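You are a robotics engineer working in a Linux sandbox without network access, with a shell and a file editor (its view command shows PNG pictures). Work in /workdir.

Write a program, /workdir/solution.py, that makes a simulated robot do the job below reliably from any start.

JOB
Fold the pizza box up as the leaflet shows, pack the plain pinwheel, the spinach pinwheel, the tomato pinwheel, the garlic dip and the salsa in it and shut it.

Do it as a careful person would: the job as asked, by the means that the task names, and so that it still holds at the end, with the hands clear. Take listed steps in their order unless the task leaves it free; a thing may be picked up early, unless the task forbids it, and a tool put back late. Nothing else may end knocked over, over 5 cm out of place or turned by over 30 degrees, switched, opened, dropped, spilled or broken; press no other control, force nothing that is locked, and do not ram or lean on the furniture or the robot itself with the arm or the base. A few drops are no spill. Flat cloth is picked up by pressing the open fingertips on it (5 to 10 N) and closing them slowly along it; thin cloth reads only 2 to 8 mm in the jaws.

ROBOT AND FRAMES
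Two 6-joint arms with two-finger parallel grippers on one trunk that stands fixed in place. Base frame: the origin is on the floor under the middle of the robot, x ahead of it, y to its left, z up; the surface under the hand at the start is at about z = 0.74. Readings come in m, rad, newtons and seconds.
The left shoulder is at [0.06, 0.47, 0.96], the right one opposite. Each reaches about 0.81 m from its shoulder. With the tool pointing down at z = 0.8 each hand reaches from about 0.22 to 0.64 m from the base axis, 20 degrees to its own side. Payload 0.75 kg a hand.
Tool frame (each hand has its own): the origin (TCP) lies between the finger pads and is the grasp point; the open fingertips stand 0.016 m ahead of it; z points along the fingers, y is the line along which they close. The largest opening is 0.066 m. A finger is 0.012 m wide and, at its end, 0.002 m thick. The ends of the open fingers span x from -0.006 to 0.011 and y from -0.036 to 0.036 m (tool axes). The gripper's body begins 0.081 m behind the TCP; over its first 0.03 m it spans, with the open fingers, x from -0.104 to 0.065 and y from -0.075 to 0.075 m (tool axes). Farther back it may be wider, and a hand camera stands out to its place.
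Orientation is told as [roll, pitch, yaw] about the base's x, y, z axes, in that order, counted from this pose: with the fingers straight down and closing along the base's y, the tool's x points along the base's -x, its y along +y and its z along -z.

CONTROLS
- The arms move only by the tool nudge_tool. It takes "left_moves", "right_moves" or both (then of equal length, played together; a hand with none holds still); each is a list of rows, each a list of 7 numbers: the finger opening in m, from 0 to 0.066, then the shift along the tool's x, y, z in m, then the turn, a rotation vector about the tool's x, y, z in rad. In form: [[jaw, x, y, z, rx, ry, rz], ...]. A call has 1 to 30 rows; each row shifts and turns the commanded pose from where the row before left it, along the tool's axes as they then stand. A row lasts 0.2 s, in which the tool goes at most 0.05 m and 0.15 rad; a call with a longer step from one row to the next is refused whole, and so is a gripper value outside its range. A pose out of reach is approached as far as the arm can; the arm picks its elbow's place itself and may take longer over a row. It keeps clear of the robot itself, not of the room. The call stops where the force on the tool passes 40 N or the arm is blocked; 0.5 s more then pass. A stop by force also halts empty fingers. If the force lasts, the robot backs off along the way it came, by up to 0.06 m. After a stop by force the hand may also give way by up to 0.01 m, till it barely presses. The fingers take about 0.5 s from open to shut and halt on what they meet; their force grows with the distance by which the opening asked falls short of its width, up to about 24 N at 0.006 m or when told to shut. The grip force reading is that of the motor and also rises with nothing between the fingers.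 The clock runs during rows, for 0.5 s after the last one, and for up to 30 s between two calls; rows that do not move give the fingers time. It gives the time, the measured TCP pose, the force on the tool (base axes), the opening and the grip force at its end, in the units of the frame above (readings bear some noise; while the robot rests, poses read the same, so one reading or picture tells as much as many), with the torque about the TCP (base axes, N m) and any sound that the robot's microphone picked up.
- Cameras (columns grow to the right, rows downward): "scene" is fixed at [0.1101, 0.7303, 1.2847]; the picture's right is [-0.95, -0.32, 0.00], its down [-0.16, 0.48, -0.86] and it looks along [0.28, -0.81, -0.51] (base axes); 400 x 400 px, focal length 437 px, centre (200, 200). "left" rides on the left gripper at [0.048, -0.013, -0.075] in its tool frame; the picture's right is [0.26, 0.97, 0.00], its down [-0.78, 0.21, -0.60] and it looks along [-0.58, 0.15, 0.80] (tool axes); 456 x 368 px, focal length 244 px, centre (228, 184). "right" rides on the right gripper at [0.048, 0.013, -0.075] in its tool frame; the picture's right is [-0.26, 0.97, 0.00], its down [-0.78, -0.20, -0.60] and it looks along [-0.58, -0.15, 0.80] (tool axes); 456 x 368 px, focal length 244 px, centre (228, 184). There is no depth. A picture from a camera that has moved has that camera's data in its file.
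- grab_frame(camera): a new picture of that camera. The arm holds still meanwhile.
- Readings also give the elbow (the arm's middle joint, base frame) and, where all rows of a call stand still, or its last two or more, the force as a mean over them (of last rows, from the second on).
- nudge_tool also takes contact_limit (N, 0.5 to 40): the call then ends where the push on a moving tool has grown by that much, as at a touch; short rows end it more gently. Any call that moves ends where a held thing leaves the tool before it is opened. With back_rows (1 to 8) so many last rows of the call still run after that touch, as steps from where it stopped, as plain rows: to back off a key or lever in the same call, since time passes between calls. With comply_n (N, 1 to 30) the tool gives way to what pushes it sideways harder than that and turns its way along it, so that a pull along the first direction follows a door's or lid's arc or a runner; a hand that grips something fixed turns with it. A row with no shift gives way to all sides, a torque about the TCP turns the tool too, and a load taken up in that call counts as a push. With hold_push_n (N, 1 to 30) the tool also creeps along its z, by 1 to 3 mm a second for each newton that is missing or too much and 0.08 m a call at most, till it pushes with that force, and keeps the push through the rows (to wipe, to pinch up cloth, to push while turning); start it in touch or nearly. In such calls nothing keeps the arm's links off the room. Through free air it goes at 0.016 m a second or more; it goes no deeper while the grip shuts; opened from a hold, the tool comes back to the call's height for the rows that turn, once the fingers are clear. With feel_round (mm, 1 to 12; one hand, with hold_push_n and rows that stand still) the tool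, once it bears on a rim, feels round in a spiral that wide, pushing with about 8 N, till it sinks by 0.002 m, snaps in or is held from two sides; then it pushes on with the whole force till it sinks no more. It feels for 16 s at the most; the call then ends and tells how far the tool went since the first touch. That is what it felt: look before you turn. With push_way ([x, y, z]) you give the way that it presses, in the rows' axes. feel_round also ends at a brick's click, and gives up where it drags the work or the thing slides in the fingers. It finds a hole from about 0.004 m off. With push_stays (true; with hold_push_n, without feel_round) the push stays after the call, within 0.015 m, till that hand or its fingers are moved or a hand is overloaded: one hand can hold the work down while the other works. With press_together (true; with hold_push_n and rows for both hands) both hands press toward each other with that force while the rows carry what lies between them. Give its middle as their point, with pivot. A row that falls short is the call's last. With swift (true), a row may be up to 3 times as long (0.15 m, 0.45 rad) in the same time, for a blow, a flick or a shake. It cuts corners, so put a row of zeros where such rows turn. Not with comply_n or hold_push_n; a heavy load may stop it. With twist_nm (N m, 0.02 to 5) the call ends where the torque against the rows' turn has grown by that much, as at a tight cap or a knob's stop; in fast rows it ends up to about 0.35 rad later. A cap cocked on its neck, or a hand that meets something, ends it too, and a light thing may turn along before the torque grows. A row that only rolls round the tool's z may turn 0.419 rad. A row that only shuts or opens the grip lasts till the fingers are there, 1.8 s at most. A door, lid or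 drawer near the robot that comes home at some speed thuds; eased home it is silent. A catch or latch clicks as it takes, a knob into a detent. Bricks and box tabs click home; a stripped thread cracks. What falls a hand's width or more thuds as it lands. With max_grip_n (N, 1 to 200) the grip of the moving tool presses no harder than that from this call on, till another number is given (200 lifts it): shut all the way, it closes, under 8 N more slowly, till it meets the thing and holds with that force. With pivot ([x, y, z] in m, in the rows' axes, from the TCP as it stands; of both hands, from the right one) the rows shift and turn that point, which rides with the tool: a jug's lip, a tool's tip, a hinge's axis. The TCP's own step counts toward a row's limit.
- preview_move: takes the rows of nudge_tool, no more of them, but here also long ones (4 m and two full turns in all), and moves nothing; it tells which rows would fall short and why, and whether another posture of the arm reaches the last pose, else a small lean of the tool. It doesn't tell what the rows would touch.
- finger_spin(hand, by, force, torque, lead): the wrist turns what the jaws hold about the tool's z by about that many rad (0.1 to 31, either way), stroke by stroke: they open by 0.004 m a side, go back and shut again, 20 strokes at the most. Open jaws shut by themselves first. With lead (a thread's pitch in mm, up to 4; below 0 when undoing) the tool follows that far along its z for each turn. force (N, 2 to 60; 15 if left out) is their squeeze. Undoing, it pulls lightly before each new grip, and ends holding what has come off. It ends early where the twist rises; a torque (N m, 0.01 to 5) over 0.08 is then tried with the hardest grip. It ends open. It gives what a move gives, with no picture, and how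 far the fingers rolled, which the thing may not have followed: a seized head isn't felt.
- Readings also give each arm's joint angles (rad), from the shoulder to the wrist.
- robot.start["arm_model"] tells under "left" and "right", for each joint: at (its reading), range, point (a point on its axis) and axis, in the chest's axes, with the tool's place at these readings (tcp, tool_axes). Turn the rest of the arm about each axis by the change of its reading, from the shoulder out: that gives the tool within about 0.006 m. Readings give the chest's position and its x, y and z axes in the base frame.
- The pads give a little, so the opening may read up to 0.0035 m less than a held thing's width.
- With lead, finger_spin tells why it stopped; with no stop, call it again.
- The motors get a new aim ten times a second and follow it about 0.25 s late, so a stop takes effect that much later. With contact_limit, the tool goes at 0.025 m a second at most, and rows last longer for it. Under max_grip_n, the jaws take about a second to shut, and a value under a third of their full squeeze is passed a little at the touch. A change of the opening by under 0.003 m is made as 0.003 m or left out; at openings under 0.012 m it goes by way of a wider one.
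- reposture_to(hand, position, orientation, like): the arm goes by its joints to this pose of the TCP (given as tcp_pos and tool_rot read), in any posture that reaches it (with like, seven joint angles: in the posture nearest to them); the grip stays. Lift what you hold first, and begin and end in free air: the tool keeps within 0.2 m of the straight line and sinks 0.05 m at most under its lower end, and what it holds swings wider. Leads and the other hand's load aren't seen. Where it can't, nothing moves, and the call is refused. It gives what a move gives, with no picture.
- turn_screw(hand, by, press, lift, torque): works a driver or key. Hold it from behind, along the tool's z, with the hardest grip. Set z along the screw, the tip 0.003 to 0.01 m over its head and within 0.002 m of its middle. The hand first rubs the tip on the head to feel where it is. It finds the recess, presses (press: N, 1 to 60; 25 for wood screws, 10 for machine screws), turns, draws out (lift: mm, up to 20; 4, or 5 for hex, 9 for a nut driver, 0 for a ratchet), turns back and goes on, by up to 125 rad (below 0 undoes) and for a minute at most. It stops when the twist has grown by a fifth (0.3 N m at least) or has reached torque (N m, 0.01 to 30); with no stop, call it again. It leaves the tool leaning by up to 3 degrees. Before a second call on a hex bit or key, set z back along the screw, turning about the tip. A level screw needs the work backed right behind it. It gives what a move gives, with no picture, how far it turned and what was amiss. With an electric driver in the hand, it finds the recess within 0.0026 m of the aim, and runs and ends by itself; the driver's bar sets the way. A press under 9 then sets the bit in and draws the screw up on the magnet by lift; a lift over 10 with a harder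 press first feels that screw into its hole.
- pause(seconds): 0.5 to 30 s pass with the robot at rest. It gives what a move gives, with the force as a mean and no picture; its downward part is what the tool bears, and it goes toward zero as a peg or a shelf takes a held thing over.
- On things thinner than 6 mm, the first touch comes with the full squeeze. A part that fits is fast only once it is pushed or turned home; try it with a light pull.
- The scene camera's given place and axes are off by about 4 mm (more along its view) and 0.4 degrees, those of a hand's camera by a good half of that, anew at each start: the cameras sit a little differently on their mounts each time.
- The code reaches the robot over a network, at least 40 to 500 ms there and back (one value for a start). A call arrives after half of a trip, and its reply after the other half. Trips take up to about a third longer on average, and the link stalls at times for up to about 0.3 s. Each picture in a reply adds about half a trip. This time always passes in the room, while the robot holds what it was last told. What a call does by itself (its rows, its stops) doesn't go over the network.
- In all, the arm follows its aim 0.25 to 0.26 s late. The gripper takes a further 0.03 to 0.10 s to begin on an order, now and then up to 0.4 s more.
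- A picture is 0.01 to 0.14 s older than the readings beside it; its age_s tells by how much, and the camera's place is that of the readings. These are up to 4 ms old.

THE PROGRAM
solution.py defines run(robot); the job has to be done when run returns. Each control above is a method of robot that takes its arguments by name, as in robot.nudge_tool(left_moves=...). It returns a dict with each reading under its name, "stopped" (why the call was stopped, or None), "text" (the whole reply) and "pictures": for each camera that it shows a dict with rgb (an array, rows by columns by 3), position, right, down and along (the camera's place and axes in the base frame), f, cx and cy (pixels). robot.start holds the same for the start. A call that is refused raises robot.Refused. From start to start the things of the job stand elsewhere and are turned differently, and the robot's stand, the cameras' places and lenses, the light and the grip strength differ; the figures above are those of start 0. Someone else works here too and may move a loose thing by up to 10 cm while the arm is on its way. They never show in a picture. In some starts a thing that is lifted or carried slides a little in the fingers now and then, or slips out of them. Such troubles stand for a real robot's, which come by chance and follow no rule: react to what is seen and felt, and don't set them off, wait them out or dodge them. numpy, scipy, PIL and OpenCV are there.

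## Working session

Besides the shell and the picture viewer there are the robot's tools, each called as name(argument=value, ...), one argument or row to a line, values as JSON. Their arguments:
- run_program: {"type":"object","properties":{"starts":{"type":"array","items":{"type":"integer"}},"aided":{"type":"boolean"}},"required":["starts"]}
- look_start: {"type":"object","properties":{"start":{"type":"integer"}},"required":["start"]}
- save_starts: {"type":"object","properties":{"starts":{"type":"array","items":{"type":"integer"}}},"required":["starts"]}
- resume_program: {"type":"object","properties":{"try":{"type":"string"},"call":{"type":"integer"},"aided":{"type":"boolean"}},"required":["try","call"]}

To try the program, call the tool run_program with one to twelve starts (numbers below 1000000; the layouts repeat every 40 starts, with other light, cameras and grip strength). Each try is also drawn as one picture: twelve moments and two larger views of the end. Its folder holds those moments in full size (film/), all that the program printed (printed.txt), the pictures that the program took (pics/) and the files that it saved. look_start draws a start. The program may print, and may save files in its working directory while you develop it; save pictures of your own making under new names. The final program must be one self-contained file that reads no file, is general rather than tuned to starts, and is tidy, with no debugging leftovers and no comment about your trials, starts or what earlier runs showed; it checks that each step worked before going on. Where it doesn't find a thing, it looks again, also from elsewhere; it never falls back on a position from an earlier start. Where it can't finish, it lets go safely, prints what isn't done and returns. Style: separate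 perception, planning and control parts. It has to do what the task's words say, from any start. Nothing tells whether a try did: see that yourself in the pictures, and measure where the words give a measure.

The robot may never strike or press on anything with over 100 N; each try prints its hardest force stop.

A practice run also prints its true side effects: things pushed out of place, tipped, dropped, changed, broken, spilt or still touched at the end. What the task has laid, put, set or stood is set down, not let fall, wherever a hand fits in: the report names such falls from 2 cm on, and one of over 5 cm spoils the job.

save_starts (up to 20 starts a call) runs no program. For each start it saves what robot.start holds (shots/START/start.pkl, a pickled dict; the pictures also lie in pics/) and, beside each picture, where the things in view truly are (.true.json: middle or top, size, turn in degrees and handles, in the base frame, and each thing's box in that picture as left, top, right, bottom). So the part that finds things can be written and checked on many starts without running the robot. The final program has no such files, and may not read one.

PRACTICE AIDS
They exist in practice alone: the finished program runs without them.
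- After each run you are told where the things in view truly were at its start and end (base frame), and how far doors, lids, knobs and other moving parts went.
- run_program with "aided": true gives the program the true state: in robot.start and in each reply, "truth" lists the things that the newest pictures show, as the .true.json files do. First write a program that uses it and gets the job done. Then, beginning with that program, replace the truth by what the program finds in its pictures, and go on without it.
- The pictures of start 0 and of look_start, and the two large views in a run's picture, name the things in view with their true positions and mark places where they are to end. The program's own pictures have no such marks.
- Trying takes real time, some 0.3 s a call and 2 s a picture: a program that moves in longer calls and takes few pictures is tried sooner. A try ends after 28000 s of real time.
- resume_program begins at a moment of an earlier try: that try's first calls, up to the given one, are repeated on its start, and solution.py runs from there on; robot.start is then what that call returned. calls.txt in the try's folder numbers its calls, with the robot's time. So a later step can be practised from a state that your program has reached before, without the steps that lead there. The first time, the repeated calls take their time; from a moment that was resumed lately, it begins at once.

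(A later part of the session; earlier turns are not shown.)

```bash
cd /workdir && cat src/b_see.py
```

```text
# ======================================================================================
# PERCEPTION
# ======================================================================================

class Camera:
    """A pinhole camera. Its pose has x to the picture's right, y down and z along the view."""
    NEAR = 0.02

    def __init__(self, place, lens):
        self.place, self.to_local = place, inverse(place)
        self.focal, self.centre, self.shape = lens

    def pixels(self, points):
        local = apply(self.to_local, points)
        return local[..., :2] / np.maximum(local[..., 2:], self.NEAR) * self.focal + self.centre

    def depth(self, points):
        return apply(self.to_local, points)[..., 2]

    def on_level(self, pixels, z):
        """Where the rays through these pixels meet a level plane."""
        pixels = np.asarray(pixels, float)
        rays = np.concatenate([(pixels - self.centre) / self.focal, np.ones_like(pixels[..., :1])], -1)
        rays = rays @ self.place[:3, :3].T
        return self.place[:3, 3] + rays * (z - self.place[2, 3]) / np.minimum(rays[..., 2:], -1e-3)

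    def gradients(self, points, normals):
        """How far each point's image moves along its normal, for a shift of the point."""
        local = apply(self.to_local, points)
        along = -(normals * local[:, :2]).sum(1) / local[:, 2]
        return np.c_[normals, along] * (self.focal / local[:, 2:]) @ self.place[:3, :3].T

    def draw(self, polygons, zoom=1):
        """The part of the picture that these flat polygons cover."""
        mask = np.zeros(np.multiply(self.shape, zoom), np.uint8)
        for corners in polygons:
            ahead, kept = self.depth(corners) - self.NEAR, []
            if ahead.min() < 0:
                for a, b, da, db in zip(corners, np.roll(corners, -1, 0), ahead, np.roll(ahead, -1)):
                    kept += [a] * int(da >= 0) + ([a + (b - a) * da / (da - db)] if da * db < 0 else [])
                corners = np.array(kept)
            if len(corners):
                cv2.fillPoly(mask, [np.rint(((self.pixels(corners) + 0.5) * zoom - 0.5) * 8).astype(np.int32)], 1, shift=3)
        return mask


def sample(image, pixels, outside=0.0):
    flat = np.asarray(pixels, np.float32).reshape(-1, 2)
    padded = np.resize(flat, (len(flat) // 1024 + 1, 1024, 2)) if len(flat) else np.zeros((1, 1, 2), np.float32)
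    values = cv2.remap(image, padded, None, cv2.INTER_LINEAR, borderMode=cv2.BORDER_CONSTANT, borderValue=outside)
    return values.reshape(-1, *image.shape[2:])[:len(flat)].reshape(np.shape(pixels)[:-1] + image.shape[2:])


def grown(mask, pixels):
    disc = cv2.getStructuringElement(cv2.MORPH_ELLIPSE, (2 * abs(pixels) + 1,) * 2)
    return (cv2.dilate if pixels > 0 else cv2.erode)(mask.astype(np.uint8), disc) > 0


def white_balance(rgb):
    """Gains that make the table grey, taken from the coolest of the bright, nearly grey pixels."""
    colour = cv2.GaussianBlur(rgb.astype(np.float32), (0, 0), 2).reshape(-1, 3) + 1
    warmth = np.log(colour[:, 0] / colour[:, 2])
    bright = (colour.min(1) > 90) & (colour.max(1) < 250) & (np.abs(warmth + 0.05) < 0.27)
    if bright.sum() < 500:
        return np.ones(3, np.float32)
    grey = np.median(colour[bright & (warmth < np.percentile(warmth[bright], 15) + 0.08)], axis=0)
    return (grey.mean() / grey).astype(np.float32)


def finger_hulls(width):
    """Points in the hand's frame that enclose each finger as its camera sees it."""
    points = np.array([[8.2, 0, 0], [-1.3, 0, 0], [8.2, 2.9, 0], [-1.3, 2.9, 0], [14, 14.7, -28], [14, 2.8, -28],
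                       [-27, 7, -70], [-27, 40, -70], [18, 7, -70], [18, 26, -42], [18, 60, -52]], float)
    return [(points + [0, width / 2, 0]) * [1, s, 1] * MM for s in (1, -1)]


def finger_edges(width):
    """Points on the fingers' outlines, with the outline's direction and a direction into the finger."""
    y, rows = width / 2 + 0.07, []
    for s in (1, -1):
        for start, way, inward, marks in (((8.2, y, 0), (-1, 0, 0), (0, 0.3, -1), (2.5, 4.7, 7)),
                                          ((-1.3, y, 0), (-0.363, 0.101, -1), (1, 1, 0), range(4, 45, 8)),
                                          ((8.2, y + 2.9, 0), (0.208, 0.42, -1), (0, -1, -0.3), range(4, 28, 6))):
            rows += [np.array([np.add(start, np.multiply(way, k)), way, inward]) * [1, s, 1] * MM for k in marks]
    return np.moveaxis(np.array(rows), 1, 0)


class Picture:
    """A hand camera's picture, sorted into card, pale ground and the rest."""

    def __init__(self, rgb, white, hidden):
        raw = cv2.GaussianBlur(rgb.astype(np.float32), (0, 0), 1.0)
        self.colour = raw * white
        red, green, blue = np.moveaxis(cv2.GaussianBlur(self.colour, (0, 0), 1.0) + 6, 2, 0)
        warmth, glare = np.log(red / blue), raw[..., 2] > 243
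        self.light = self.colour.mean(2)
        self.tan = np.where(glare, 0, self.colour[..., 0] - self.colour[..., 2]).astype(np.float32)
        self.open = ~hidden
        least = np.interp(self.light, [25, 35, 55, 75, 110, 150], [0.7, 0.45, 0.38, 0.3, 0.24, 0.2])
        self.card = (self.open & ~glare & (warmth > least)
                     & (np.abs(np.log(green / np.sqrt(red * blue)) - 0.04) < 0.11))
        self.pale = self.open & (glare | (warmth < 0.13)) & (self.light > 75)
        bright = np.percentile(self.light[self.open], 85)
        self.dark = self.open & ~self.card & (self.light < 0.5 * bright)
        self.light_ground = self.open & (self.card | (self.light > 0.58 * bright))
        self._card = self.card.astype(np.float32)
        self._ground = (self.open & ~self.card).astype(np.float32)

    def card_edges(self, pixels, normals, reach):
        """How far along each normal the card ends; nan where no end is within reach."""
        line = pixels[:, None] + np.arange(-reach - 4, reach + 5)[:, None] * normals[:, None]
        tan = sample(self.tan, line)
        ends = (sample(self._card, line[:, :-6]) > 0.5) & (sample(self._ground, line[:, 6:]) > 0.5)
        return self._nearest_step(tan[:, 2:-4] - tan[:, 4:-2], ends, 0.16 * np.abs(tan[:, :-6]) + 2)

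    def finger_edges(self, pixels, normals, reach):
        line = pixels[:, None] + np.arange(-reach - 4, reach + 5)[:, None] * normals[:, None]
        light = sample(self.light, line)
        ends = (light[:, :-6] < 0.5 * light[:, 6:]) & (light[:, 6:] > 90)
        return self._nearest_step(light[:, 4:-2] - light[:, 2:-4], ends, 0.15 * light[:, 6:])

    @staticmethod
    def _nearest_step(fall, allowed, least):
        before, here, after = fall[:, :-2], fall[:, 1:-1], fall[:, 2:]
        peak = (here >= before) & (here > after) & (allowed & (fall > least))[:, 1:-1]
        places = np.arange(here.shape[1]) - here.shape[1] // 2
        places = places + 0.5 * (after - before) / np.maximum(2 * here - before - after, 1e-6)
        best = np.where(peak, np.abs(places), np.inf).argmin(1)
        rows = np.arange(len(best))
        return np.where(peak[rows, best], places[rows, best], np.nan)

    def misfit(self, drawn):
        """The pixels that speak against a drawn box: ground where it is, card where it is not."""
        return (self.pale & grown(drawn, -2)) | (self.card & ~grown(drawn, 2))


def _rim_marks(outline, spacing=6 * MM):
    marks = []
    for a, b in zip(outline, np.roll(outline, -1, 0)):
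        length = np.linalg.norm(b - a)
        count = max(1, int(length / spacing))
        marks += [(a + (b - a) * (k + 0.5) / count, (b - a) / count) for k in range(count)]
    return np.moveaxis(np.array(marks), 1, 0)


RIMS = {name: _rim_marks(panel.outline) for name, panel in PANELS.items()}
CARRIES = np.array([[crease in lineage(name) for crease in CREASES] for name in PANELS])
Outline = namedtuple("Outline", "points panels pixels normals lengths drawn")


def outline_of(box, camera):
    """The box as a camera would see it: the area that it covers and points along that area's rim."""
    faces, points, ways, panels = [], [], [], []
    for number, (name, frame) in enumerate(box.frames().items()):
        face = frame @ shift(z=np.sign((camera.place[:3, 3] - frame[:3, 3]) @ frame[:3, 2]) * CARD / 2)
        faces.append(apply(face, PANELS[name].outline))
        points.append(apply(face, RIMS[name][0]))
        ways.append(RIMS[name][1] @ face[:3, :3].T)
        panels.append(np.full(len(ways[-1]), number))
    points, ways, panels = map(np.concatenate, (points, ways, panels))
    drawn = cv2.morphologyEx(camera.draw(faces, zoom=2), cv2.MORPH_CLOSE, np.ones((3, 3), np.uint8))
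    pixels = camera.pixels(points)
    ways = camera.pixels(points + ways / 2) - camera.pixels(points - ways / 2)
    lengths = np.linalg.norm(ways, axis=1)
    normals = ways[:, ::-1] * [1, -1] / np.maximum(lengths, 1e-6)[:, None]
    across = pixels[:, None] + np.array([-3.5, -1.4, 1.4, 3.5])[:, None] * normals[:, None]
    side = sample(drawn, across * 2 + 0.5).astype(int) @ [1, 1, -1, -1]
    keep = ((np.abs(side) == 2) & (camera.depth(points) > 2 * camera.NEAR) & (lengths > 0.7)
            & (pixels > 4).all(1) & (pixels < np.subtract(camera.shape[::-1], 5)).all(1))
    return Outline(points[keep], panels[keep], pixels[keep], (normals * np.sign(side)[:, None])[keep],
                   lengths[keep], drawn[::2, ::2] > 0)


def likely_places(views, on, off, xs, ys, yaws):
    """The best few places (score, (x, y, yaw)) on the table for a pattern of points, in views of
    (camera, evidence): the evidence is to be high at the points `on` and low at those `off`."""
    points = np.r_[on, off]
    signs = np.r_[np.full(len(on), 0.5 / len(on)), np.full(len(off), -0.5 / len(off))]
    shifts = np.stack(np.meshgrid(xs, ys, [0]), -1).reshape(-1, 3)
    views = [(camera, cv2.GaussianBlur(evidence.astype(np.float32), (0, 0), 2)) for camera, evidence in views]
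    scored, places = [], []
    for yaw in yaws:
        moved = apply(on_table(0, 0, yaw), points) + shifts[:, None]
        scores = sum(sample(evidence, camera.pixels(moved)) @ signs for camera, evidence in views)
        scored += [(scores[k], (*shifts[k, :2], yaw)) for k in np.argsort(scores)[-12:]]
    for score, place in sorted(scored, reverse=True):
        if all(np.linalg.norm(np.subtract(place, other) * [1, 1, 0.2]) > 0.035 for _, other in places):
            places.append((score, place))
    return places[:6]


def best_place(views, on, off, xs, ys, yaws):
    """The best place of a pattern, sought first on the given grid and then on a finer one."""
    score, place = likely_places(views, on, off, xs, ys, yaws)[0]
    fine = [middle + (grid[1] - grid[0]) * np.linspace(-1.25, 1.25, 11) for middle, grid in zip(place, (xs, ys, yaws))]
    score, place = likely_places(views, on, off, *fine)[0]
    return score, on_table(*place)


def find_leaflet(views):
    """The pose of the leaflet's board, told by its rows of brown drawings; None if it is not seen."""
    drawings = np.array([(0, y, z) for y in (-150, -50, 50, 150) for z in (140, 225)]
                        + [(0, 145, 53), (0, 19, 51), (0, -129, 46)], float)

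    def round_drawings(offsets):
        return apply(LEAFLET_LEAN, (drawings[:, None] + offsets).reshape(-1, 3) * MM)

    score, place = best_place([(camera, picture.card.astype(np.float32) - picture.pale) for camera, picture in views],
                              round_drawings([(0, 0, 0), (0, 16, 0), (0, -16, 0), (0, 0, 9), (0, 0, -9)]),
                              round_drawings([(0, 52, 0), (0, -52, 0), (0, 0, 43), (0, 40, 30), (0, -40, 30)]),
                              np.arange(0.44, 0.9, 0.012), np.arange(-0.55, 0.2, 0.012), np.radians(np.arange(-42, 43, 6)))
    return place @ LEAFLET_LEAN if score > 0.4 else None


def find_tray(views):
    """The pose of the black tray, told by its rim; None if it is not seen."""
    def ring(margin):
        corners = np.array([(1, 1, 0), (-1, 1, 0), (-1, -1, 0), (1, -1, 0)]) * (TRAY / 2 + margin) + [0, 0, 8]
        return _rim_marks(corners * MM, 20 * MM)[0]

    score, place = best_place([(camera, picture.dark.astype(np.float32) - picture.light_ground) for camera, picture in views],
                              ring(-9), ring(11), np.arange(0.25, 0.7, 0.012), np.arange(-0.1, 0.5, 0.012),
                              np.radians(np.arange(-90, 90, 6)))
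    return place if score > 0.45 else None


def find_clutter(camera, picture):
    """Outlines on the table of large, strongly coloured things that have no part in the job."""
    red, _, blue = np.moveaxis(picture.colour + 6, 2, 0)
    ground = np.mgrid[0.2:0.8:0.005, 0.1:0.8:0.005, TABLE + 0.03:1].transpose(1, 2, 3, 0)[:, :, 0]
    vivid = sample((picture.open & (red > 2.1 * blue) & (red > 70)).astype(np.float32), camera.pixels(ground)) > 0.5
    count, labels, sizes, _ = cv2.connectedComponentsWithStats(grown(grown(vivid, 1), -2).astype(np.uint8))
    return [ground[labels == k, :2] for k in range(1, count) if sizes[k, cv2.CC_STAT_AREA] > 220]


def twist(axis, point):
    return np.r_[np.cross(point, axis), axis]


def six_twists(frame):
    return np.array([np.r_[axis, 0, 0, 0] for axis in frame[:3, :3].T]
                    + [twist(axis, frame[:3, 3]) for axis in frame[:3, :3].T])


def small_pose(six):
    return pose(spin(six[3:]), six[:3])


def _unknowns():
    """Everything that the pictures have to tell, and how far off it may be before they do."""
    degree = np.radians(1)
    spreads = {"place": [0.1, 0.1, 0.5], "creases": [0.7 * degree] * len(CREASES),
               "wobble": [0.4 * MM] * 3 + [0.1 * degree] * 3}
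    for hand in SIGN:
        spreads[hand, "joints"] = np.array([1.2, 1.2, 1.2, 2.2, 2.2, 2.2]) * degree
        spreads[hand, "flex"] = np.array([0, 0.1, 0.15, 0.8, 0.8, 0]) * degree + 1e-6
        spreads[hand, "play"] = np.full(6, 0.15) * degree
        spreads[hand, "base"] = [5 * MM] * 3 + [0.3 * degree] * 3
        spreads[hand, "mount"] = [2.5 * MM] * 3 + [0.3 * degree] * 3
    ends = np.cumsum([len(spread) for spread in spreads.values()])
    return ({key: slice(end - len(spread), end) for (key, spread), end in zip(spreads.items(), ends)},
            np.concatenate(list(spreads.values())))


PART, FIRST_SPREAD = _unknowns()
Sight = namedtuple("Sight", "hand q heading width picture")
FITS, UNCLEAR, DIFFERS = "fits", "unclear", "differs"
Fit = namedtuple("Fit", "state information cost matched stray surprise")


class Tracker:
    """Keeps one estimate of the box's place, its creases and the errors of arms and cameras,
    and corrects it by fitting the box's outline to each picture (an iterated Kalman filter)."""

    def __init__(self, start):
        self.state, self.covariance = np.zeros(len(FIRST_SPREAD)), np.diag(FIRST_SPREAD ** 2)
        self.state[PART["place"]] = 0.37, -0.14, 0
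        self.mount, self.lens, self.white, self.free_views = {}, {}, {}, {}
        for hand in SIGN:
            shot = start["pictures"][hand]
            place = pose(np.array([shot["right"], shot["down"], shot["along"]]).T, shot["position"])
            place[:3, :3] = Rotation.from_matrix(place[:3, :3]).as_matrix()
            self.mount[hand] = inverse(read_pose(start, hand)) @ place
            self.lens[hand] = shot["f"], np.array([shot["cx"], shot["cy"]]) - 0.5, shot["rgb"].shape[:2]

    # ---- what the estimate says

    @property
    def box(self):
        return self._box(self.state)

    @staticmethod
    def _box(state):
        return Box(on_table(*state[PART["place"]]), zip(CREASES, np.degrees(state[PART["creases"]])))

    @staticmethod
    def _joint_errors(state, hand, q, heading):
        load = gravity_torques(hand, q)
        side = np.clip(load / 0.03 + heading, -1, 1)
        return (state[PART[hand, "joints"]] + state[PART[hand, "flex"]] * load + state[PART[hand, "play"]] * side,
                load, side)

    def hand_pose(self, hand, q):
        errors = self._joint_errors(self.state, hand, q, 0)[0]
        return self._base(self.state, hand) @ arm_chain(hand, q + errors)[0]

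    def joints_for(self, hand, T, like=None):
        """The joint readings at which the hand truly has this pose; None if it is too far."""
        offsets = self.state[PART[hand, "joints"]]
        true = arm_joints(hand, inverse(self._base(self.state, hand)) @ T, None if like is None else like + offsets)
        if true is None:
            return None
        return true - self._joint_errors(self.state, hand, true - offsets, 0)[0]

    @staticmethod
    def _base(state, hand):
        shoulder = pose(position=SHOULDER[hand])
        return shoulder @ small_pose(state[PART[hand, "base"]]) @ inverse(shoulder)

    def _view(self, state, hand, q, heading=0):
        """The hand's pose, its camera, and how each unknown of the arm moves that camera."""
        errors, load, side = self._joint_errors(state, hand, q, heading)
        T, axes, points = arm_chain(hand, q + errors)
        T = self._base(state, hand) @ T @ small_pose(state[PART["wobble"]])
        place = T @ self.mount[hand] @ small_pose(state[PART[hand, "mount"]])
        moves = np.zeros((len(state), 6))
        joints = np.c_[np.cross(points, axes), axes]
        for part, twists in (("joints", joints), ("flex", joints * load[:, None]), ("play", joints * side[:, None]),
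                             ("base", six_twists(pose(position=SHOULDER[hand]))), ("mount", six_twists(place))):
            moves[PART[hand, part]] = twists
        moves[PART["wobble"]] = six_twists(T)
        return T, Camera(place, self.lens[hand]), moves

    def arm(self, hand, q):
        """The hand's pose and the joints' places, quickly and to a few millimetres."""
        T, _, points = arm_chain(hand, q + self.state[PART[hand, "joints"]])
        base = self.state[PART[hand, "base"]][:3]
        T[:3, 3] += base
        return T, points + base

    def camera(self, hand, q, heading=0):
        return self._view(self.state, hand, q, heading)[1]

    def hidden(self, hand, width):
        """The part of a hand camera's picture that its own fingers cover."""
        camera = Camera(self.mount[hand] @ small_pose(self.state[PART[hand, "mount"]]), self.lens[hand])
        mask = np.zeros(camera.shape, np.uint8)
        for hull in finger_hulls(width):
            cv2.fillConvexPoly(mask, cv2.convexHull(np.rint(camera.pixels(hull)).astype(np.int32)), 1)
        return grown(mask, 5 + int(2500 * np.sqrt(np.diag(self.covariance)[PART[hand, "mount"]][:3].max())))

    @staticmethod
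    def bends(creases):
        """How each unknown changes some creases, in degrees."""
        return np.degrees(np.eye(len(FIRST_SPREAD))[PART["creases"]][[CREASES.index(name) for name in creases]])

    def misses(self, hand, T, panel):
        """How each unknown makes a hand in this pose miss its place on a panel, in millimetres."""
        q = self.joints_for(hand, T)
        if q is None:
            return np.zeros((0, len(self.state)))
        moves, carried = self._view(self.state, hand, q)[2], self._box_moves(self.box)
        moves[PART[hand, "mount"]] = moves[PART["wobble"]] = 0
        carried[PART["creases"]] *= CARRIES[list(PANELS).index(panel), :, None]
        moves -= carried
        return (moves[:, :3] + np.cross(moves[:, 3:], T[:3, 3])).T / MM

    def doubt(self, measures, hand=None, view=None):
        """The standard deviation of some measures, as a root mean square. With `hand` and `view`,
        what will be left of it after a picture taken with those joint angles."""
        covariance = self._with_fresh_wobble()
        if view is not None:
            box, (_, camera, moves) = self.box, self._view(self.state, hand, view)
            outline = outline_of(box, camera)
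            slopes, weights = self._slopes(box, camera, moves, outline)
            weights *= 0.5 * (sample(self._free_view(hand), outline.pixels) > 0.5)
            covariance = np.linalg.inv(np.linalg.inv(covariance) + slopes.T @ (slopes * weights[:, None]))
        return np.sqrt(np.trace(measures @ covariance @ measures.T) / max(len(measures), 1))

    def _free_view(self, hand):
        if hand not in self.free_views:
            self.free_views[hand] = (~self.hidden(hand, OPEN)).astype(np.float32)
        return self.free_views[hand]

    def _with_fresh_wobble(self):
        """The covariance for a new picture, whose own small error of pose has nothing to do with the last one's."""
        wobble, covariance = PART["wobble"], self.covariance.copy()
        self.state[wobble], covariance[wobble], covariance[:, wobble] = 0, 0, 0
        covariance[wobble, wobble] = np.diag(FIRST_SPREAD[wobble] ** 2)
        return covariance

    # ---- what the robot's own doing says

    def expect(self, box=None, slip=0.0, creases=()):
        """Takes over a foreseen box, which may be off by `slip` millimetres and by some degrees in `creases`."""
        box = box or self.box
        self.state[PART["place"]] = *box.floor[:2, 3], np.arctan2(box.floor[1, 0], box.floor[0, 0])
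        self.state[PART["creases"]] = np.radians([box.angles[name] for name in CREASES])
        spread = np.zeros(len(self.state))
        spread[PART["place"]] = slip * MM, slip * MM, slip * MM / 0.2
        spread[PART["creases"]] = np.radians([dict(creases).get(name, 0) for name in CREASES])
        self.covariance += np.diag(spread ** 2)

    # ---- what a picture says

    def sight(self, hand, q, heading, width, rgb):
        if hand not in self.white:
            self.white[hand] = white_balance(rgb)
        return Sight(hand, q, heading, width, Picture(rgb, self.white[hand], self.hidden(hand, width)))

    @staticmethod
    def _box_moves(box):
        """How each unknown of the box moves what hangs on it."""
        moves, hinges = np.zeros((len(FIRST_SPREAD), 6)), np.array(list(box.frames().values())[1:])
        moves[PART["place"]] = np.r_[X, 0, 0, 0], np.r_[Y, 0, 0, 0], twist(Z, box.floor[:3, 3])
        moves[PART["creases"]] = np.c_[np.cross(hinges[:, :3, 1], hinges[:, :3, 3]), -hinges[:, :3, 1]]
        return moves

    def _slopes(self, box, camera, moves, outline):
        """How each unknown moves each point of the outline across it, in pixels, and the points' weights."""
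        gradients = camera.gradients(outline.points, outline.normals)
        slopes = np.c_[gradients, np.cross(outline.points, gradients)] @ (self._box_moves(box) - moves).T
        slopes[:, PART["creases"]] *= CARRIES[outline.panels]
        noise = 0.5 ** 2 + (np.linalg.norm(gradients, axis=1) * 0.5 * MM) ** 2
        return slopes, np.minimum(outline.lengths / 25, 1) / noise

    def _finger_terms(self, sight, T, camera, moves, reach):
        points, ways, inward = finger_edges(sight.width)
        pixels = camera.pixels(apply(T, points))
        normals = (camera.pixels(apply(T, points + ways)) - pixels)[:, ::-1] * [1, -1]
        normals /= np.linalg.norm(normals, axis=1, keepdims=True)
        normals *= -np.sign(((camera.pixels(apply(T, points + inward)) - pixels) * normals).sum(1, keepdims=True))
        gradients = camera.gradients(apply(T, points), normals)
        slopes, mount = np.zeros((len(points), len(moves))), PART[sight.hand, "mount"]
        slopes[:, mount] = -np.c_[gradients, np.cross(apply(T, points), gradients)] @ moves[mount].T
        return slopes, np.full(len(points), 0.3), sight.picture.finger_edges(pixels, normals, min(reach, 14))

    def _fit(self, sight, seed, prior, reaches):
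        state, picture = seed.copy(), sight.picture
        for reach in reaches:
            T, camera, moves = self._view(state, sight.hand, sight.q, sight.heading)
            box = self._box(state)
            outline = outline_of(box, camera)
            rim = picture.card_edges(outline.pixels, outline.normals, reach)
            terms = [(*self._slopes(box, camera, moves, outline), rim)]
            if sight.width > 60:
                terms.append(self._finger_terms(sight, T, camera, moves, reach))
            slopes, weights, gaps = map(np.concatenate, zip(*terms))
            weights = np.where(np.isnan(gaps), 0, weights / (1 + (np.nan_to_num(gaps) / (0.4 * reach)) ** 2) ** 2)
            weights /= max(1, reach / 4) ** 2
            information = prior + slopes.T @ (slopes * weights[:, None])
            state += np.linalg.solve(information, slopes.T @ (weights * np.nan_to_num(gaps)) - prior @ (state - self.state))
        clear = sample(grown(picture.open, -4).astype(np.float32), outline.pixels) > 0.5
        matched = outline.lengths[np.abs(np.nan_to_num(rim, nan=9)) < 2].sum()
        misfit = picture.misfit(outline.drawn)
        stray = (misfit & grown(outline.drawn, 14)).sum() / max(outline.lengths[clear].sum(), 50)
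        surprise = (state - self.state) @ prior @ (state - self.state)
        return Fit(state, information, misfit.sum() - 2 * matched + 15 * surprise, matched, stray, surprise)

    def _places(self, sight, within):
        """Likely places of the whole box, up to `within` metres from where it was."""
        frames = self.box.placed(np.eye(4)).frames()
        card = np.concatenate([apply(frames[name], (RIMS[name][0][::4] + 0.3 * PANELS[name].outline.mean(0)) / 1.3)
                               for name in PANELS])
        filled = np.concatenate([apply(frames[name], k * RIMS[name][0] + (1 - k) * PANELS[name].outline.mean(0))
                                 for name in PANELS for k in (0.2, 0.4, 0.6, 0.8, 1)])
        ground = np.mgrid[-0.2:0.2:0.012, -0.44:0.26:0.012, 0:1].reshape(3, -1).T
        gap = np.linalg.norm(ground[:, None, :2] - filled[:, :2], axis=2).min(1)
        x, y, yaw = self.state[PART["place"]]
        offsets = np.arange(-within, within + 1e-6, 0.012)
        evidence = sight.picture.card.astype(np.float32) - sight.picture.pale
        places = likely_places([(self.camera(sight.hand, sight.q), evidence)], card, ground[(gap > 0.014) & (gap < 0.03)],
                               x + offsets, y + offsets, yaw + np.radians(np.arange(-48, 49, 4)))
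        return [place for _, place in places]

    def correct(self, sight, search=0.0):
        """Fits the estimate to a picture, and tells whether the box is seen to be as fitted.
        With `search`, the box may lie that many metres from where it was."""
        covariance = self._with_fresh_wobble()
        seeds = [self.state]
        if search:
            covariance[PART["place"], PART["place"]] += np.diag([search, search, 0.5]) ** 2
            seeds += [np.r_[place, self.state[3:]] for place in self._places(sight, search)]
        prior, coarse = np.linalg.inv(covariance), (40, 26, 16, 10, 7, 5, 4, 3)
        best = min((self._fit(sight, seed, prior, coarse) for seed in seeds), key=lambda fit: fit.cost)
        for index, name in enumerate(CREASES, PART["creases"].start):
            spread = np.sqrt(covariance[index, index])
            for sigmas in (-2, -1, 1, 2) if spread > np.radians(4) else ():
                seed = best.state.copy()
                seed[index] = self.state[index] + sigmas * spread
                best = min(best, self._fit(sight, seed, prior, coarse[3:]), key=lambda fit: fit.cost)
        best = min(best, self._fit(sight, best.state, prior, coarse[5:]), key=lambda fit: fit.cost)
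        self.last = best
        if best.stray > 1.5 or best.surprise > 45:
            return DIFFERS
        if best.matched < 120:
            return UNCLEAR
        self.state, self.covariance = best.state, np.linalg.inv(best.information)
        return FITS
```

```bash
cd /workdir && cat src/c_plan.py
```

```text
# ======================================================================================
# PLANNING
# ======================================================================================

FREE = np.zeros((2, 3))
Step = namedtuple("Step", "pose jaw push box", defaults=(None, FREE, None))


def pushing(force, at=0.0):
    """A force that the hand exerts, `at` millimetres from its middle along its closing line."""
    return np.array([force, np.multiply(force, at)])


def down(newtons, at=0.0):
    return pushing(-Z * newtons, at)


Action = namedtuple("Action", "options holds", defaults=((),))
AMPLE = 14


class Trouble(Exception):
    """A step that cannot be done or did not work."""


def at_crease(crease, out, along, up, rise, flip, skew=0.0, offset=0.0):
    """A hand pose in a crease's frame. The hand's back points `rise` degrees up from the flat
    panel, leans by `skew` along the crease, and its jaws close across the crease. The point
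    (out, along, up) lies `offset` from the hand's middle toward the inner finger."""
    grasp = pose(np.array([[0, 0, -1], [-flip, 0, 0], [0, flip, 0.0]]))
    return crease @ shift(out, along, up) @ turn(Y, -rise) @ shift(z=-offset) @ turn(Z, skew) @ grasp


def on_panel(crease, angle, out, along, flip, skew=0.0, ahead=0.0):
    """The hand with its fingertips on either face of a panel that is folded by `angle`."""
    return at_crease(crease @ turn(Y, -angle), out, along, 0, ahead, flip, skew)


# ---- keeping clear -------------------------------------------------------------------

def block(frame, low, high, margin):
    """A solid between two corners (mm) of a frame, to be kept `margin` millimetres away from."""
    low, high = np.array(low, float), np.array(high, float)
    return inverse(frame @ shift(*(low + high) / 2)), np.abs(high - low) / 2 * MM, margin * MM


def beam(a, b, radius, margin):
    frame = pose(Rotation.align_vectors([b - a], [Z])[0].as_matrix(), a)
    return block(frame, (-radius, -radius, -radius), (radius, radius, np.linalg.norm(b - a) / MM + radius), margin)


class Solids:
    def __init__(self, blocks):
        self.to_local, self.halves, self.margins = (np.array(part) for part in zip(*blocks))

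    def gap(self, points, radii):
        """How many millimetres a set of balls has to spare."""
        local = points @ self.to_local[:, :3, :3].transpose(0, 2, 1) + self.to_local[:, None, :3, 3]
        beyond = np.abs(local) - self.halves[:, None]
        distance = np.linalg.norm(np.maximum(beyond, 0), axis=2) + np.minimum(beyond.max(2), 0)
        return (distance - radii - self.margins[:, None]).min() / MM


HAND_PARTS = [((-35, -75, -127), (35, 75, -97)), ((-104, -25, -150), (-35, 25, -100)), ((35, -30, -125), (62, 30, -90))]
HAND_POINTS = np.concatenate([
    np.stack(np.meshgrid(*[np.linspace(a, b, int((b - a) / 26) + 2) for a, b in zip(*part)]), -1).reshape(-1, 3)
    for part in HAND_PARTS]) * MM
FINGER_POINTS = np.array([(x, y, -back) for back, xs, ys in (
    (0, (-1.3, 8.2), (0, 3)), (15, (-7, 11), (1.5, 9)), (30, (-12, 14), (3, 15)), (50, (-19, 2, 17), (5, 22)),
    (75, (-25, -4, 17), (7, 28))) for x in xs for y in ys], float)
ROBOT = Solids([block(np.eye(4), (-200, -620, 770), (160, 620, 830), 22)]
               + [block(pose(position=shoulder), low, high, 22) for shoulder in SHOULDER.values()
                  for low, high in (((-100, -100, -130), (90, 100, -85)), ((-55, -55, -85), (55, 55, 30)))])


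def arm_balls(T, joints, jaw):
    """Balls (middles, radii) that cover a hand, its wrist and its forearm; the fingers' come first."""
    fingers = (FINGER_POINTS + [0, jaw / 2, 0]) * MM
    hand = apply(T, np.r_[fingers, fingers * [1, -1, 1], HAND_POINTS])
    links = np.r_[np.linspace(apply(T, (0, 0, -0.15)), joints[4], 3), np.linspace(joints[4], joints[2], 9)[1:]]
    return np.r_[hand, links], np.r_[np.zeros(len(hand)), np.full(len(links), 0.036)]


def box_blocks(box, margin):
    return [block(frame, PANELS[name].outline.min(0) / MM, PANELS[name].outline.max(0) / MM, margin)
            for name, frame in box.frames().items()]


def table_block(margin):
    return block(np.eye(4), (-1000, -1500, 0), (1500, 1500, TABLE / MM), margin)


class Room:
    """What the arms must keep clear of, and ways and viewpoints that do so."""

    def __init__(self, tracker, arms):
        self.tracker, self.arms, self.random = tracker, arms, np.random.default_rng(0)
        self.things = {"unseen": [block(np.eye(4), (500, -900, 740), (900, 900, 1010), 0),
                                  block(np.eye(4), (150, -900, 740), (900, 900, 870), 0)]}

    def _things(self):
        return [part for thing in self.things.values() for part in thing]

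    def _arm_blocks(self, hand, q, jaw, margin):
        T, joints = self.tracker.arm(hand, q)
        return [block(T, *part, margin) for part in HAND_PARTS] + [
            block(T, (-20, -jaw / 2 - 22, -97), (16, jaw / 2 + 22, 0), margin - 10),
            beam(apply(T, (0, 0, -0.15)), joints[4], 36, margin), beam(joints[4], joints[2], 36, margin),
            beam(joints[2], joints[1], 40, margin)]

    def solids(self, hand):
        """All that is in the way of a hand that travels."""
        other = self.arms[OTHER[hand]]
        return Solids([table_block(12)] + self._things() + box_blocks(self.tracker.box, 14)
                      + self._arm_blocks(other.hand, other.q, other.jaw, 30))

    def gap(self, hand, q, jaw, solids):
        """The millimetres that a posture has to spare; the joints' ends and a straight wrist count as well."""
        T, _, joints = arm_chain(hand, q)
        reach = (0.602 - np.linalg.norm(joints[4] - joints[0])) / MM
        return min(ROBOT.gap(*arm_balls(T, joints, jaw)), solids.gap(*arm_balls(*self.tracker.arm(hand, q), jaw)),
                   (joint_margin(q) - 0.04) * 200, (q[4] - 0.22) * 200, reach)

    def spare(self, plan, holder=None, floor=-np.inf):
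        """The millimetres that an arm has to spare while its fingers work on the box, beside
        a hand that holds the box down. Below `floor`, the exact figure does not matter."""
        blocks = self._things()
        if holder:
            blocks += self._arm_blocks(holder.hand, self.tracker.joints_for(holder.hand, holder.contact), holder.jaw, 25)
        solids, least, q, checked = Solids(blocks), np.inf, None, []
        for step in (step for part in plan.parts.values() for step in part[:-1:4] + part[-1:]):
            q = self.tracker.joints_for(plan.hand, step.pose, q)
            least = -1000 if q is None else min(least, self.gap(plan.hand, q, plan.jaw, solids))
            if least <= max(floor, -1000):
                return least
            checked.append((step, q))
        for step, q in checked:
            points, radii = (part[2 * len(FINGER_POINTS):] for part in arm_balls(*self.tracker.arm(plan.hand, q), 0))
            gap = Solids([table_block(2)] + (box_blocks(step.box, 2) if step.box else [])).gap(points, radii)
            least = min(least, gap) if gap < 0 else least
        return least

    def room_for(self, box):
        """The millimetres that the box has to spare at its place."""
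        points = np.concatenate([apply(frame, RIMS[name][0][::3]) for name, frame in box.frames().items()])
        return min(Solids(self._things()).gap(points, 0) + 6, ROBOT.gap(points, 0) + 16)

    def choose(self, action, box, floor=-np.inf):
        """The first way of doing an action that has ample room, or else the roomiest: (spare, option, hold)."""
        best = floor, None, None
        for hold in action.holds or [None]:
            holder = hold and hold(box)
            limit = min(AMPLE, self.spare(holder, floor=best[0]) if hold else AMPLE)
            for option in action.options:
                if best[0] >= limit:
                    break
                spare = min(limit, self.spare(option(box), holder, best[0]))
                if spare > best[0]:
                    best = spare, option, hold
            if best[0] >= AMPLE:
                break
        return best

    def place_for(self, needs, liked, box, carry):
        """The place nearest to a liked one where the box has room for some actions, given as
        (action, crease angles), and to which `carry` can bring it: (spare, place)."""
        best, allowed = (-60, None), min(0, self.room_for(box)) - 2
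        offsets = itertools.product(np.arange(-45, 46, 15), np.arange(-90, 91, 30), np.arange(-20, 21, 10))
        for x, y, yaw in sorted(offsets, key=lambda offset: np.linalg.norm(np.multiply(offset, (1, 0.7, 2.5)))):
            place = on_table(liked[0] + x * MM, liked[1] + y * MM, np.radians(liked[2] + yaw))
            spare = min(AMPLE, self.room_for(box.placed(place)) + AMPLE / 2)
            for need in list(needs) if spare > best[0] else ():
                spare = min(spare, self.choose(need[0], box.bent(need[1]).placed(place), best[0] + 1)[0])
                if spare <= best[0] + 1:
                    needs, spare = [need] + [other for other in needs if other is not need], best[0]
                    break
            if spare > best[0] and all(self.room_for(shape) > allowed for shape in slide(place, box)[0][1:-1:2]):
                spare = min(spare, self.choose(carry(place), box, best[0] - AMPLE / 2)[0] + AMPLE / 2)
                best = max(best, (spare, place), key=lambda pair: pair[0])
            if best[0] >= AMPLE - np.hypot(x, y) / 12:
                break
        return best

    def route(self, hand, goal, jaw):
        """Postures that lead through free air from where the arm is to the goal."""
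        start, solids = self.arms[hand].aim_q, self.solids(hand)
        nodes = [start, goal] + [q for end in (start, goal) for q in self._ways_out(hand, end)]
        ends = [(q, min(0, self.gap(hand, q, jaw, solids)) - 1.5) for q in (start, goal)]

        def free(a, b):
            for k in sorted(steps(0, 1, 0.014 / max(travel(a, b), 1e-6)), key=lambda k: abs(k - 0.5)):
                q = a + k * (b - a)
                allowed = min(least * max(0, 1 - travel(q, end) / 0.12) for end, least in ends)
                if self.gap(hand, q, jaw, solids) < allowed - 0.5:
                    return False
            return True

        known = {}
        for _ in range(5):
            lengths = np.array([[travel(a, b) + 0.1 * np.abs(a - b).max() + 0.02 for b in nodes] for a in nodes])
            while True:
                for pair in (pair for pair, ok in known.items() if not ok):
                    lengths[pair] = lengths[pair[::-1]] = np.inf
                before = dijkstra(lengths, indices=1, return_predecessors=True)[1]
                if before[0] < 0:
                    break
                path = [0]
                while path[-1] != 1:
                    path.append(before[path[-1]])
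                for pair in zip(path, path[1:]):
                    if pair not in known:
                        known[pair] = free(nodes[pair[0]], nodes[pair[1]])
                    if not known[pair]:
                        break
                else:
                    return [nodes[k] for k in path[1:]]
            tries = (start + self.random.random(6) * (goal - start) + self.random.normal([0, -0.3, 0, 0, 0, 0], 0.35)
                     for _ in range(400))
            nodes += itertools.islice((q for q in tries if self.gap(hand, q, jaw, solids) > 8), 10)
        raise Trouble(f"the {hand} hand finds no free way")

    def _ways_out(self, hand, q):
        T = self.tracker.hand_pose(hand, q)
        poses = [T @ shift(z=-40), T @ shift(z=-90), shift(z=50) @ T, shift(z=130) @ T]
        postures = [self.tracker.joints_for(hand, place, q) for place in poses]
        return [q for q in postures + [q - [0, 0.25, 0, 0, 0, 0], q - [0, 0.6, -0.1, 0, 0, 0]] if q is not None]

    def viewpoints(self, hand, target, like, distances, spread=50, count=40):
        """Free postures, turned up to `spread` degrees from the pose `like`, that show the target above the fingers."""
        solids, found = self.solids(hand), []
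        focal, centre, _ = self.tracker.lens[hand]
        for _ in range(count * 15):
            turned = self.random.uniform(-1, 1, 3) * np.radians(spread) * [0.8, 0.8, 1.4]
            place = pose(like[:3, :3] @ spin(turned)) @ self.tracker.mount[hand]
            ray = place[:3, :3] @ np.r_[(self.random.uniform((180, 75), (290, 125)) - centre) / focal, 1]
            place[:3, 3] = target - ray / np.linalg.norm(ray) * self.random.uniform(*distances)
            q = self.tracker.joints_for(hand, place @ inverse(self.tracker.mount[hand]))
            if q is not None and ray[2] < -0.3 and self.gap(hand, q, OPEN, solids) > 6:
                found.append(q)
            if len(found) == count:
                break
        return found


def travel(a, b):
    """About how far the hand's parts go between two postures, in metres."""
    return np.abs(a - b) @ [0.5, 0.5, 0.4, 0.2, 0.2, 0.1]


def leaning(hand, place, lean):
    """The hand over a place, its back leaning toward its shoulder and its camera on that side."""
    away = place - SHOULDER[hand]
    return pose(position=place) @ turn(Z, np.degrees(np.arctan2(away[1], away[0]))) @ turn(Y, -lean) @ DOWN
```

```bash
cd /workdir && cat src/c_plan2.py src/c_plan3.py
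```

```text
# ---- what a hand does to the box -----------------------------------------------------
# Each function here turns some choices and the box as it is into a Plan.

class Plan:
    """One hand's moves for one action, in named parts. `contact` is the hand's pose when it takes
    hold of `panel`, and `result` is the box as it should be afterwards."""

    def __init__(self, hand, panel, contact, result, **parts):
        self.hand, self.panel, self.contact, self.result, self.parts = hand, panel, contact, result, parts
        self.start = next(iter(parts.values()))[0]
        self.jaw = max(step.jaw or 0 for part in parts.values() for step in part)

    def __getitem__(self, part):
        return self.parts[part]


def sprung_back(angle):
    """The angle that a crease keeps when it has been held at `angle` for some seconds."""
    return max(0.0, 0.64 * (angle - 11.5))


def edge_lift(name, flip, along, box):
    """One finger presses the card down just inside a crease while the other drags the panel's edge up."""
    crease, angle, length = box.crease(name), box.angles[name], PANELS[name].length
    inner = max(-12, length - 62.3)
    width, level = length * np.cos(np.radians(angle)) - inner, -1.8
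    first = level if angle < 5 else 1

    def at(up, lean, opening, jaw=None, newtons=0):
        return Step(at_crease(crease, inner, along, up + CARD / 2, 90 + lean, flip, offset=opening / 2),
                    jaw, down(newtons, flip * 10))

    return Plan("right", name, at(0, level, OPEN).pose, box.bent({name: angle + 12}),
                near=[at(55, level, OPEN, OPEN), at(8 + length * np.sin(np.radians(angle)), level, OPEN)],
                press=[at(4, level, OPEN), at(0, level, OPEN), at(0, level, OPEN, None, 11), at(0, level, OPEN, None, 22)]
                + ([at(0, first, width + 3, width + 3, 22)] if angle >= 5 else []),
                shut=[at(0, first, width, 0, 22)],
                work=[at(0, lean, width, None, 22 - lean / 3.5) for lean in (*steps(first, 12, 2), *steps(12, 42, 3.5))],
                leave=[at(1, 25, OPEN, OPEN), at(35, 17, OPEN)])


def squeeze_up(name, flip, along, box):
    """One finger presses the floor down while the other pushes a slanting wall upright; both then bend it further."""
    crease = box.crease(name)

    def at(up, jaw, newtons=0):
        return Step(at_crease(crease, -10, along, up + CARD / 2, 90, flip, offset=jaw / 2), jaw, down(newtons, flip * jaw / 3))

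    def held(angle):
        return Step(shift(z=np.interp(angle, (90, 110), (4, 18))) @ on_panel(crease, angle, 4, along, flip))

    return Plan("right", name, at(0, OPEN).pose, box.bent({name: 57}),
                near=[at(70, OPEN), at(12, OPEN), at(0, OPEN), at(0, OPEN, 10), at(0, OPEN, 20)],
                shut=[at(0, jaw, 20) for jaw in steps(OPEN, 16, 5)] + [at(1, 16), held(90)._replace(jaw=0)],
                work=[held(angle) for angle in (*steps(90, 132, 4), *steps(132, 90, 7))],
                leave=[at(2, 50), at(70, OPEN)])


Grasp = namedtuple("Grasp", "panel out along flip skew angle", defaults=(0.0, None))
SCOOP = 47
DOUBLE_WALL = 6.9


def handling(grasp, course, box):
    """The right hand pinches a panel, which thereby takes the grasp's angle if it has one, and
    leads the box through the shapes of a course: there, and back to where the card is slack."""
    name, extra = grasp.panel, DOUBLE_WALL * (grasp.panel == "front wall")
    grip = shift(z=extra / 2) @ on_panel(np.eye(4), 0, grasp.out, grasp.along, grasp.flip, grasp.skew)
    held = box if grasp.angle is None else box.bent({name: grasp.angle})
    there, back, result = course(held)
    contact = held.frame(name) @ grip
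    if grasp.angle == SCOOP:
        length = PANELS[name].length
        near = [Step(at_crease(box.crease(name), out, grasp.along, up, 50, grasp.flip, grasp.skew, offset=-15), 30)
                for out, up in ((length + 38, 50), (length + 9, 8), (length - 15, 4))] + [Step(contact, 12)]
        result = result.bent({name: max(box.angles[name], sprung_back(SCOOP))})
    else:
        entry = pose(contact[:3, :3], (box.frame(name) @ grip)[:3, 3])
        near = [Step(entry @ shift(z=-70), 38 + extra, box=box), Step(entry), Step(contact, 15 + extra)]
    there, back = ([Step(shape.frame(name) @ grip, box=shape) for shape in shapes] for shapes in (there, back))
    last = (there + back)[-1].pose
    return Plan("right", name, contact, result, near=near, work=there, back=back,
                leave=[Step(last, 28 + extra), Step(last @ shift(z=-55))])


def flattening(grasp, top, box):
    """A wall is bent inward as far as the hand can lean, and then pressed further down toward the floor."""
    name, lean = grasp.panel, 144
    plan = handling(grasp, partial(bend, {name: lean}), box)
    pressed = [Step(on_panel(box.crease(name), angle, grasp.out, grasp.along, grasp.flip, grasp.skew, lean - angle),
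                    None, down(np.interp(angle, (lean, top), (2, 9)))) for angle in steps(lean, top, 4)]
    return Plan("right", name, plan.contact, box.bent({name: sprung_back(top)}), near=plan["near"], work=plan["work"],
                press=pressed, back=plan["back"], leave=plan["leave"])


def morph(box, angles, most=5):
    """The shapes on the way from a box's own angles to some others."""
    widest = max(abs(angle - box.angles[name]) for name, angle in angles.items())
    return [box.bent({name: box.angles[name] + k * (angle - box.angles[name]) for name, angle in angles.items()})
            for k in steps(0, 1, most / max(widest, 1e-6))]


def slide(place, box):
    shapes = [box.placed(blend(box.floor, place, k)) for k in steps(0, 1, 0.1)]
    return shapes, [], shapes[-1]


def bend(tops, box):
    slack = {name: max(sprung_back(top - 4), min(box.angles[name], top + 11.5)) for name, top in tops.items()}
    return morph(box, tops), morph(box.bent(tops), slack, 8), box.bent(slack)


def tip(name, top, box):
    """The box is tipped up about one of the floor's creases, whose panel stays on the table."""
    crease, slack = box.crease(name), max(sprung_back(top), box.angles[name])

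    def shape(tilt, angle):
        return box.bent({name: angle}).placed(crease @ turn(Y, tilt) @ inverse(crease) @ box.floor)

    return ([shape(tilt, max(tilt, box.angles[name])) for tilt in steps(0, top, 4)],
            [shape(tilt, max(tilt, slack)) for tilt in steps(top, 0, 5)], box.bent({name: slack}))


def hold_down(hand, spot, lean, heading, jaw, box, newtons=21):
    """Both fingertips press on a spot of the box; the hand's back leans to the side `heading` degrees from the box's u."""
    contact = box.floor @ shift(*spot) @ turn(Z, heading + 180) @ turn(Y, -lean) @ DOWN @ shift(x=-8.2 if lean else 0)
    return Plan(hand, "floor", contact, box,
                near=[Step(shift(z=75) @ contact, jaw, box=box), Step(shift(z=12) @ contact), Step(contact, box=box),
                      Step(contact, None, down(newtons / 2)), Step(contact, None, down(newtons))],
                leave=[Step(contact), Step(shift(z=30) @ contact @ shift(z=-60))])


def drag(spot, lean, heading, place, box):
    """Both fingertips press on the card and take it along over the table."""
    hold = hold_down("right", spot, lean, heading, OPEN, box, 16)
    poses = [shape.floor @ inverse(box.floor) @ hold.contact for shape in slide(place, box)[0]]
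    return Plan("right", "floor", hold.contact, box.placed(place), near=hold["near"],
                work=[Step(T, None, down(16)) for T in poses], leave=[Step(poses[-1]), Step(shift(z=60) @ poses[-1])])


ROLLED = {"front wall": 90, "wall top": 90, "inner wall": 90}


def roll_over(along, flip, skew, box):
    """One finger pushes the front wall up and the inner wall over and down, while the other one
    comes to lie outside the front wall, so that both can squeeze the tabs into their slots."""
    crease, start = box.crease("front wall"), box.angles["front wall"]
    curl = (box.angles["wall top"] + box.angles["inner wall"]) / 2

    def at(wall, curled, out=31.0, away=0.0, newtons=0.0):
        inner = inverse(crease) @ box.bent({"front wall": wall, "wall top": curled, "inner wall": curled}).frame("inner wall")
        heading = wall + 2 * curled
        x, _, z = apply(inner, np.array([out, 0, -CARD / 2 - away - np.interp(heading, (90, 180), (7, 0))]) * MM) / MM
        rise = np.interp(heading, (60, 140, 180, 210, 240, 260), (48, 55, 63, 75, 85, 90))
        behind = np.interp(curled, (15, 45, 60), (14, 6, CARD / 2)) + 49 * np.cos(np.radians(wall))
        jaw = np.clip((behind - x) / np.sin(np.radians(rise)), 4, OPEN)
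        lean = skew * np.interp(heading, (60, 200), (0.3, 1))
        return Step(at_crease(crease, x, along, z, rise, flip, lean, offset=jaw / 2), jaw,
                    pushing(crease[:3, :3] @ inner[:3, 2] * newtons * [0.4, 0.4, 1]))

    bow = max(18, curl)
    work = [at(wall, curl + (bow - curl) * (wall - start) / (90 - start), newtons=2) for wall in steps(start, 90, 6)]
    work += [at(90, curled, newtons=np.interp(curled, (20, 60), (2, 5))) for curled in steps(bow, 63, 3)]
    shut = [at(90, curled, newtons=5) for curled in steps(63, 90, 3)]
    return Plan("left", "inner wall", at(start, curl).pose, box.bent(ROLLED),
                near=[at(start, curl, 80, 12), at(start, curl, 45, 12), at(start, curl, 31, 4)], work=work, shut=shut,
                leave=[Step(shut[-1].pose, 30), Step(shut[-1].pose @ shift(z=-75))])


def lid_push(top, across, skew, box):
    """Both fingertips push the lid from behind: first at its far end, then near its crease, so
    that the back wall is upright before the lid bends over it as far as `top` degrees."""
    wall, lid = box.angles["back wall"], box.angles["lid"]

    def at(wall, lid, away=0.0, newtons=0.0):
        shape, slope = box.bent({"back wall": wall, "lid": lid}), wall + lid
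        out = np.interp(slope, (40, 62, 85, 125, 180), (150, 110, 48, 55, 80))
        rise = np.interp(slope, (35, 62, 90, 130, 180), (8, 22, 42, 58, 72))
        x, _, z = apply(inverse(box.crease("back wall")) @ shape.frame("lid"), np.array([out, 0, -CARD / 2 - away]) * MM) / MM
        hand = at_crease(box.crease("back wall"), x, across, z, rise, 1, skew * np.cos(np.radians(rise))) @ turn(Z, -90)
        push = shape.frame("lid")[:3, 2] * newtons + box.floor[:3, 1] * newtons * 0.3
        return Step(hand @ shift(x=1.3), 50, pushing(push), shape)

    upright = max(lid, min(top, 22))
    work = [at(wall + k * (92 - wall), lid + k * (upright - lid), newtons=2 * k) for k in steps(0, 1, 0.07)]
    work += [at(92, angle, newtons=np.interp(angle, (30, 70), (2, 7))) for angle in steps(upright, top, 3)]
    if top < 80:
        result = box.bent({"back wall": sprung_back(90), "lid": max(lid, sprung_back(top))})
        back = [at(92 + k * (sprung_back(90) - 92), top + k * (result.angles["lid"] - top)) for k in steps(0, 1, 0.1)]
    else:
        result, back = box.bent({"back wall": 90, "lid": 90, "flap": 90, "far wing": 90, "near wing": 90}), [at(90, 90)]
    return Plan("right", "lid", at(wall, lid).pose, result,
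                near=[Step(at(wall, lid, 12).pose @ shift(z=-50), 50, box=box), at(wall, lid, 12)], work=work, back=back,
                leave=[Step(back[-1].pose @ shift(z=-60))])


# ---- the ways in which each action may be done, the best first -------------------------

FLIPS = (1, -1)
ALONG_WALL = (0, -35, 35, -65, 65)


def lifting(name):
    return Action([partial(edge_lift, name, flip, along) for along in ((0,) if "ear" in name else ALONG_WALL) for flip in FLIPS])


def squeezing(name):
    return Action([partial(squeeze_up, name, flip, along) for along in ALONG_WALL for flip in FLIPS])


def pinching(grasps, course, holds=()):
    return Action([partial(handling, grasp, course) for grasp in grasps], holds)


def slanting_ear_grasps(side):
    s = SIDES[side]
    return [Grasp(side + " back ear", 40, 4 * s, flip, skew * s, SCOOP) for skew in (12, 3, 22) for flip in FLIPS]


def wall_grasps(name, angle=None, out=27):
    return [Grasp(name, out, along, flip, skew, angle) for skew in (0, -18, 18) for along in (0, -55, 55) for flip in FLIPS]


def floor_holds():
    return [partial(hold_down, "left", (u, v, CARD / 2), lean, heading, OPEN)
            for v in (10, 32) for u, heading in ((0, 100), (-20, 115)) for lean in (32, 38)]


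def tilting(side):
    """A slanting ear serves as a handle to give its side a first bend."""
    return pinching(slanting_ear_grasps(side), partial(bend, {side + " side": 50}))


def overbending(name, top):
    return Action([partial(flattening, grasp, top) for grasp in wall_grasps(name, 84, 33)])


def rolling(ear):
    up = SIDES[ear.split()[0]] * (1 if "back" in ear else -1)
    return pinching([Grasp(ear, 36, 4 * up, flip, skew * up) for skew in (90, 78, 102) for flip in FLIPS],
                    partial(bend, {ear: 144}))


def tipping_forward():
    grasps = [Grasp(side + " side", 30, -along * SIDES[side], flip, -skew * SIDES[side])
              for side in ("near", "far") for skew in (35, 45) for along in (65, 35) for flip in FLIPS]
    holds = [partial(hold_down, "left", (0, 135, CARD / 2), lean, heading, 14) for lean in (30, 37) for heading in (100, 120)]
    return pinching(grasps, partial(tip, "front wall", 62), holds)


def rolling_over():
    return Action([partial(roll_over, along, flip, skew) for skew in (15, 27) for along in (15, 40) for flip in FLIPS],
                  [partial(hold_down, "right", (u, -35, CARD / 2), lean, -90, OPEN) for lean in (34, 26) for u in (0, 30)])


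def tipping_back():
    return pinching(wall_grasps("front wall"), partial(tip, "back wall", 70))


def raising_wing(side):
    s = SIDES[side]
    return pinching([Grasp(side + " wing", 22, -54 * s, flip, -skew * s) for skew in (65, 78, 90) for flip in FLIPS],
                    partial(bend, {side + " wing": 118}), floor_holds())


def raising_flap():
    return pinching([Grasp("flap", 20, along, flip, skew) for skew in (0, -15, 15) for along in (0, -35, 35) for flip in FLIPS],
                    partial(bend, {"flap": 146}), floor_holds())


def pushing_lid(top):
    funnels = [partial(hold_down, "left", (u, 99, 50.2), lean, 90, 44, newtons=14) for lean in (38, 46) for u in (0, -35)]
    return Action([partial(lid_push, top, across, skew) for skew in (0, -20, 20) for across in (0, -30, 30)],
                  funnels if top > 80 else floor_holds())


def carrying(box, place):
    grasps = wall_grasps("front wall") if box.angles["inner wall"] > 80 else []
    for side in SIDES:
        if box.angles[side + " side"] > 55:
            grasps += wall_grasps(side + " side", max(84, box.angles[side + " side"]))
        elif box.angles[side + " back ear"] > 12:
            grasps += slanting_ear_grasps(side)
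    return pinching(grasps, partial(slide, place))


def dragging(box, place):
    return Action([partial(drag, (u, v, CARD / 2), lean, heading, place)
                   for v in (-90, -170, 0) for u in (0, 50, -50) for lean, heading in ((0, -90), (20, -120))])
```

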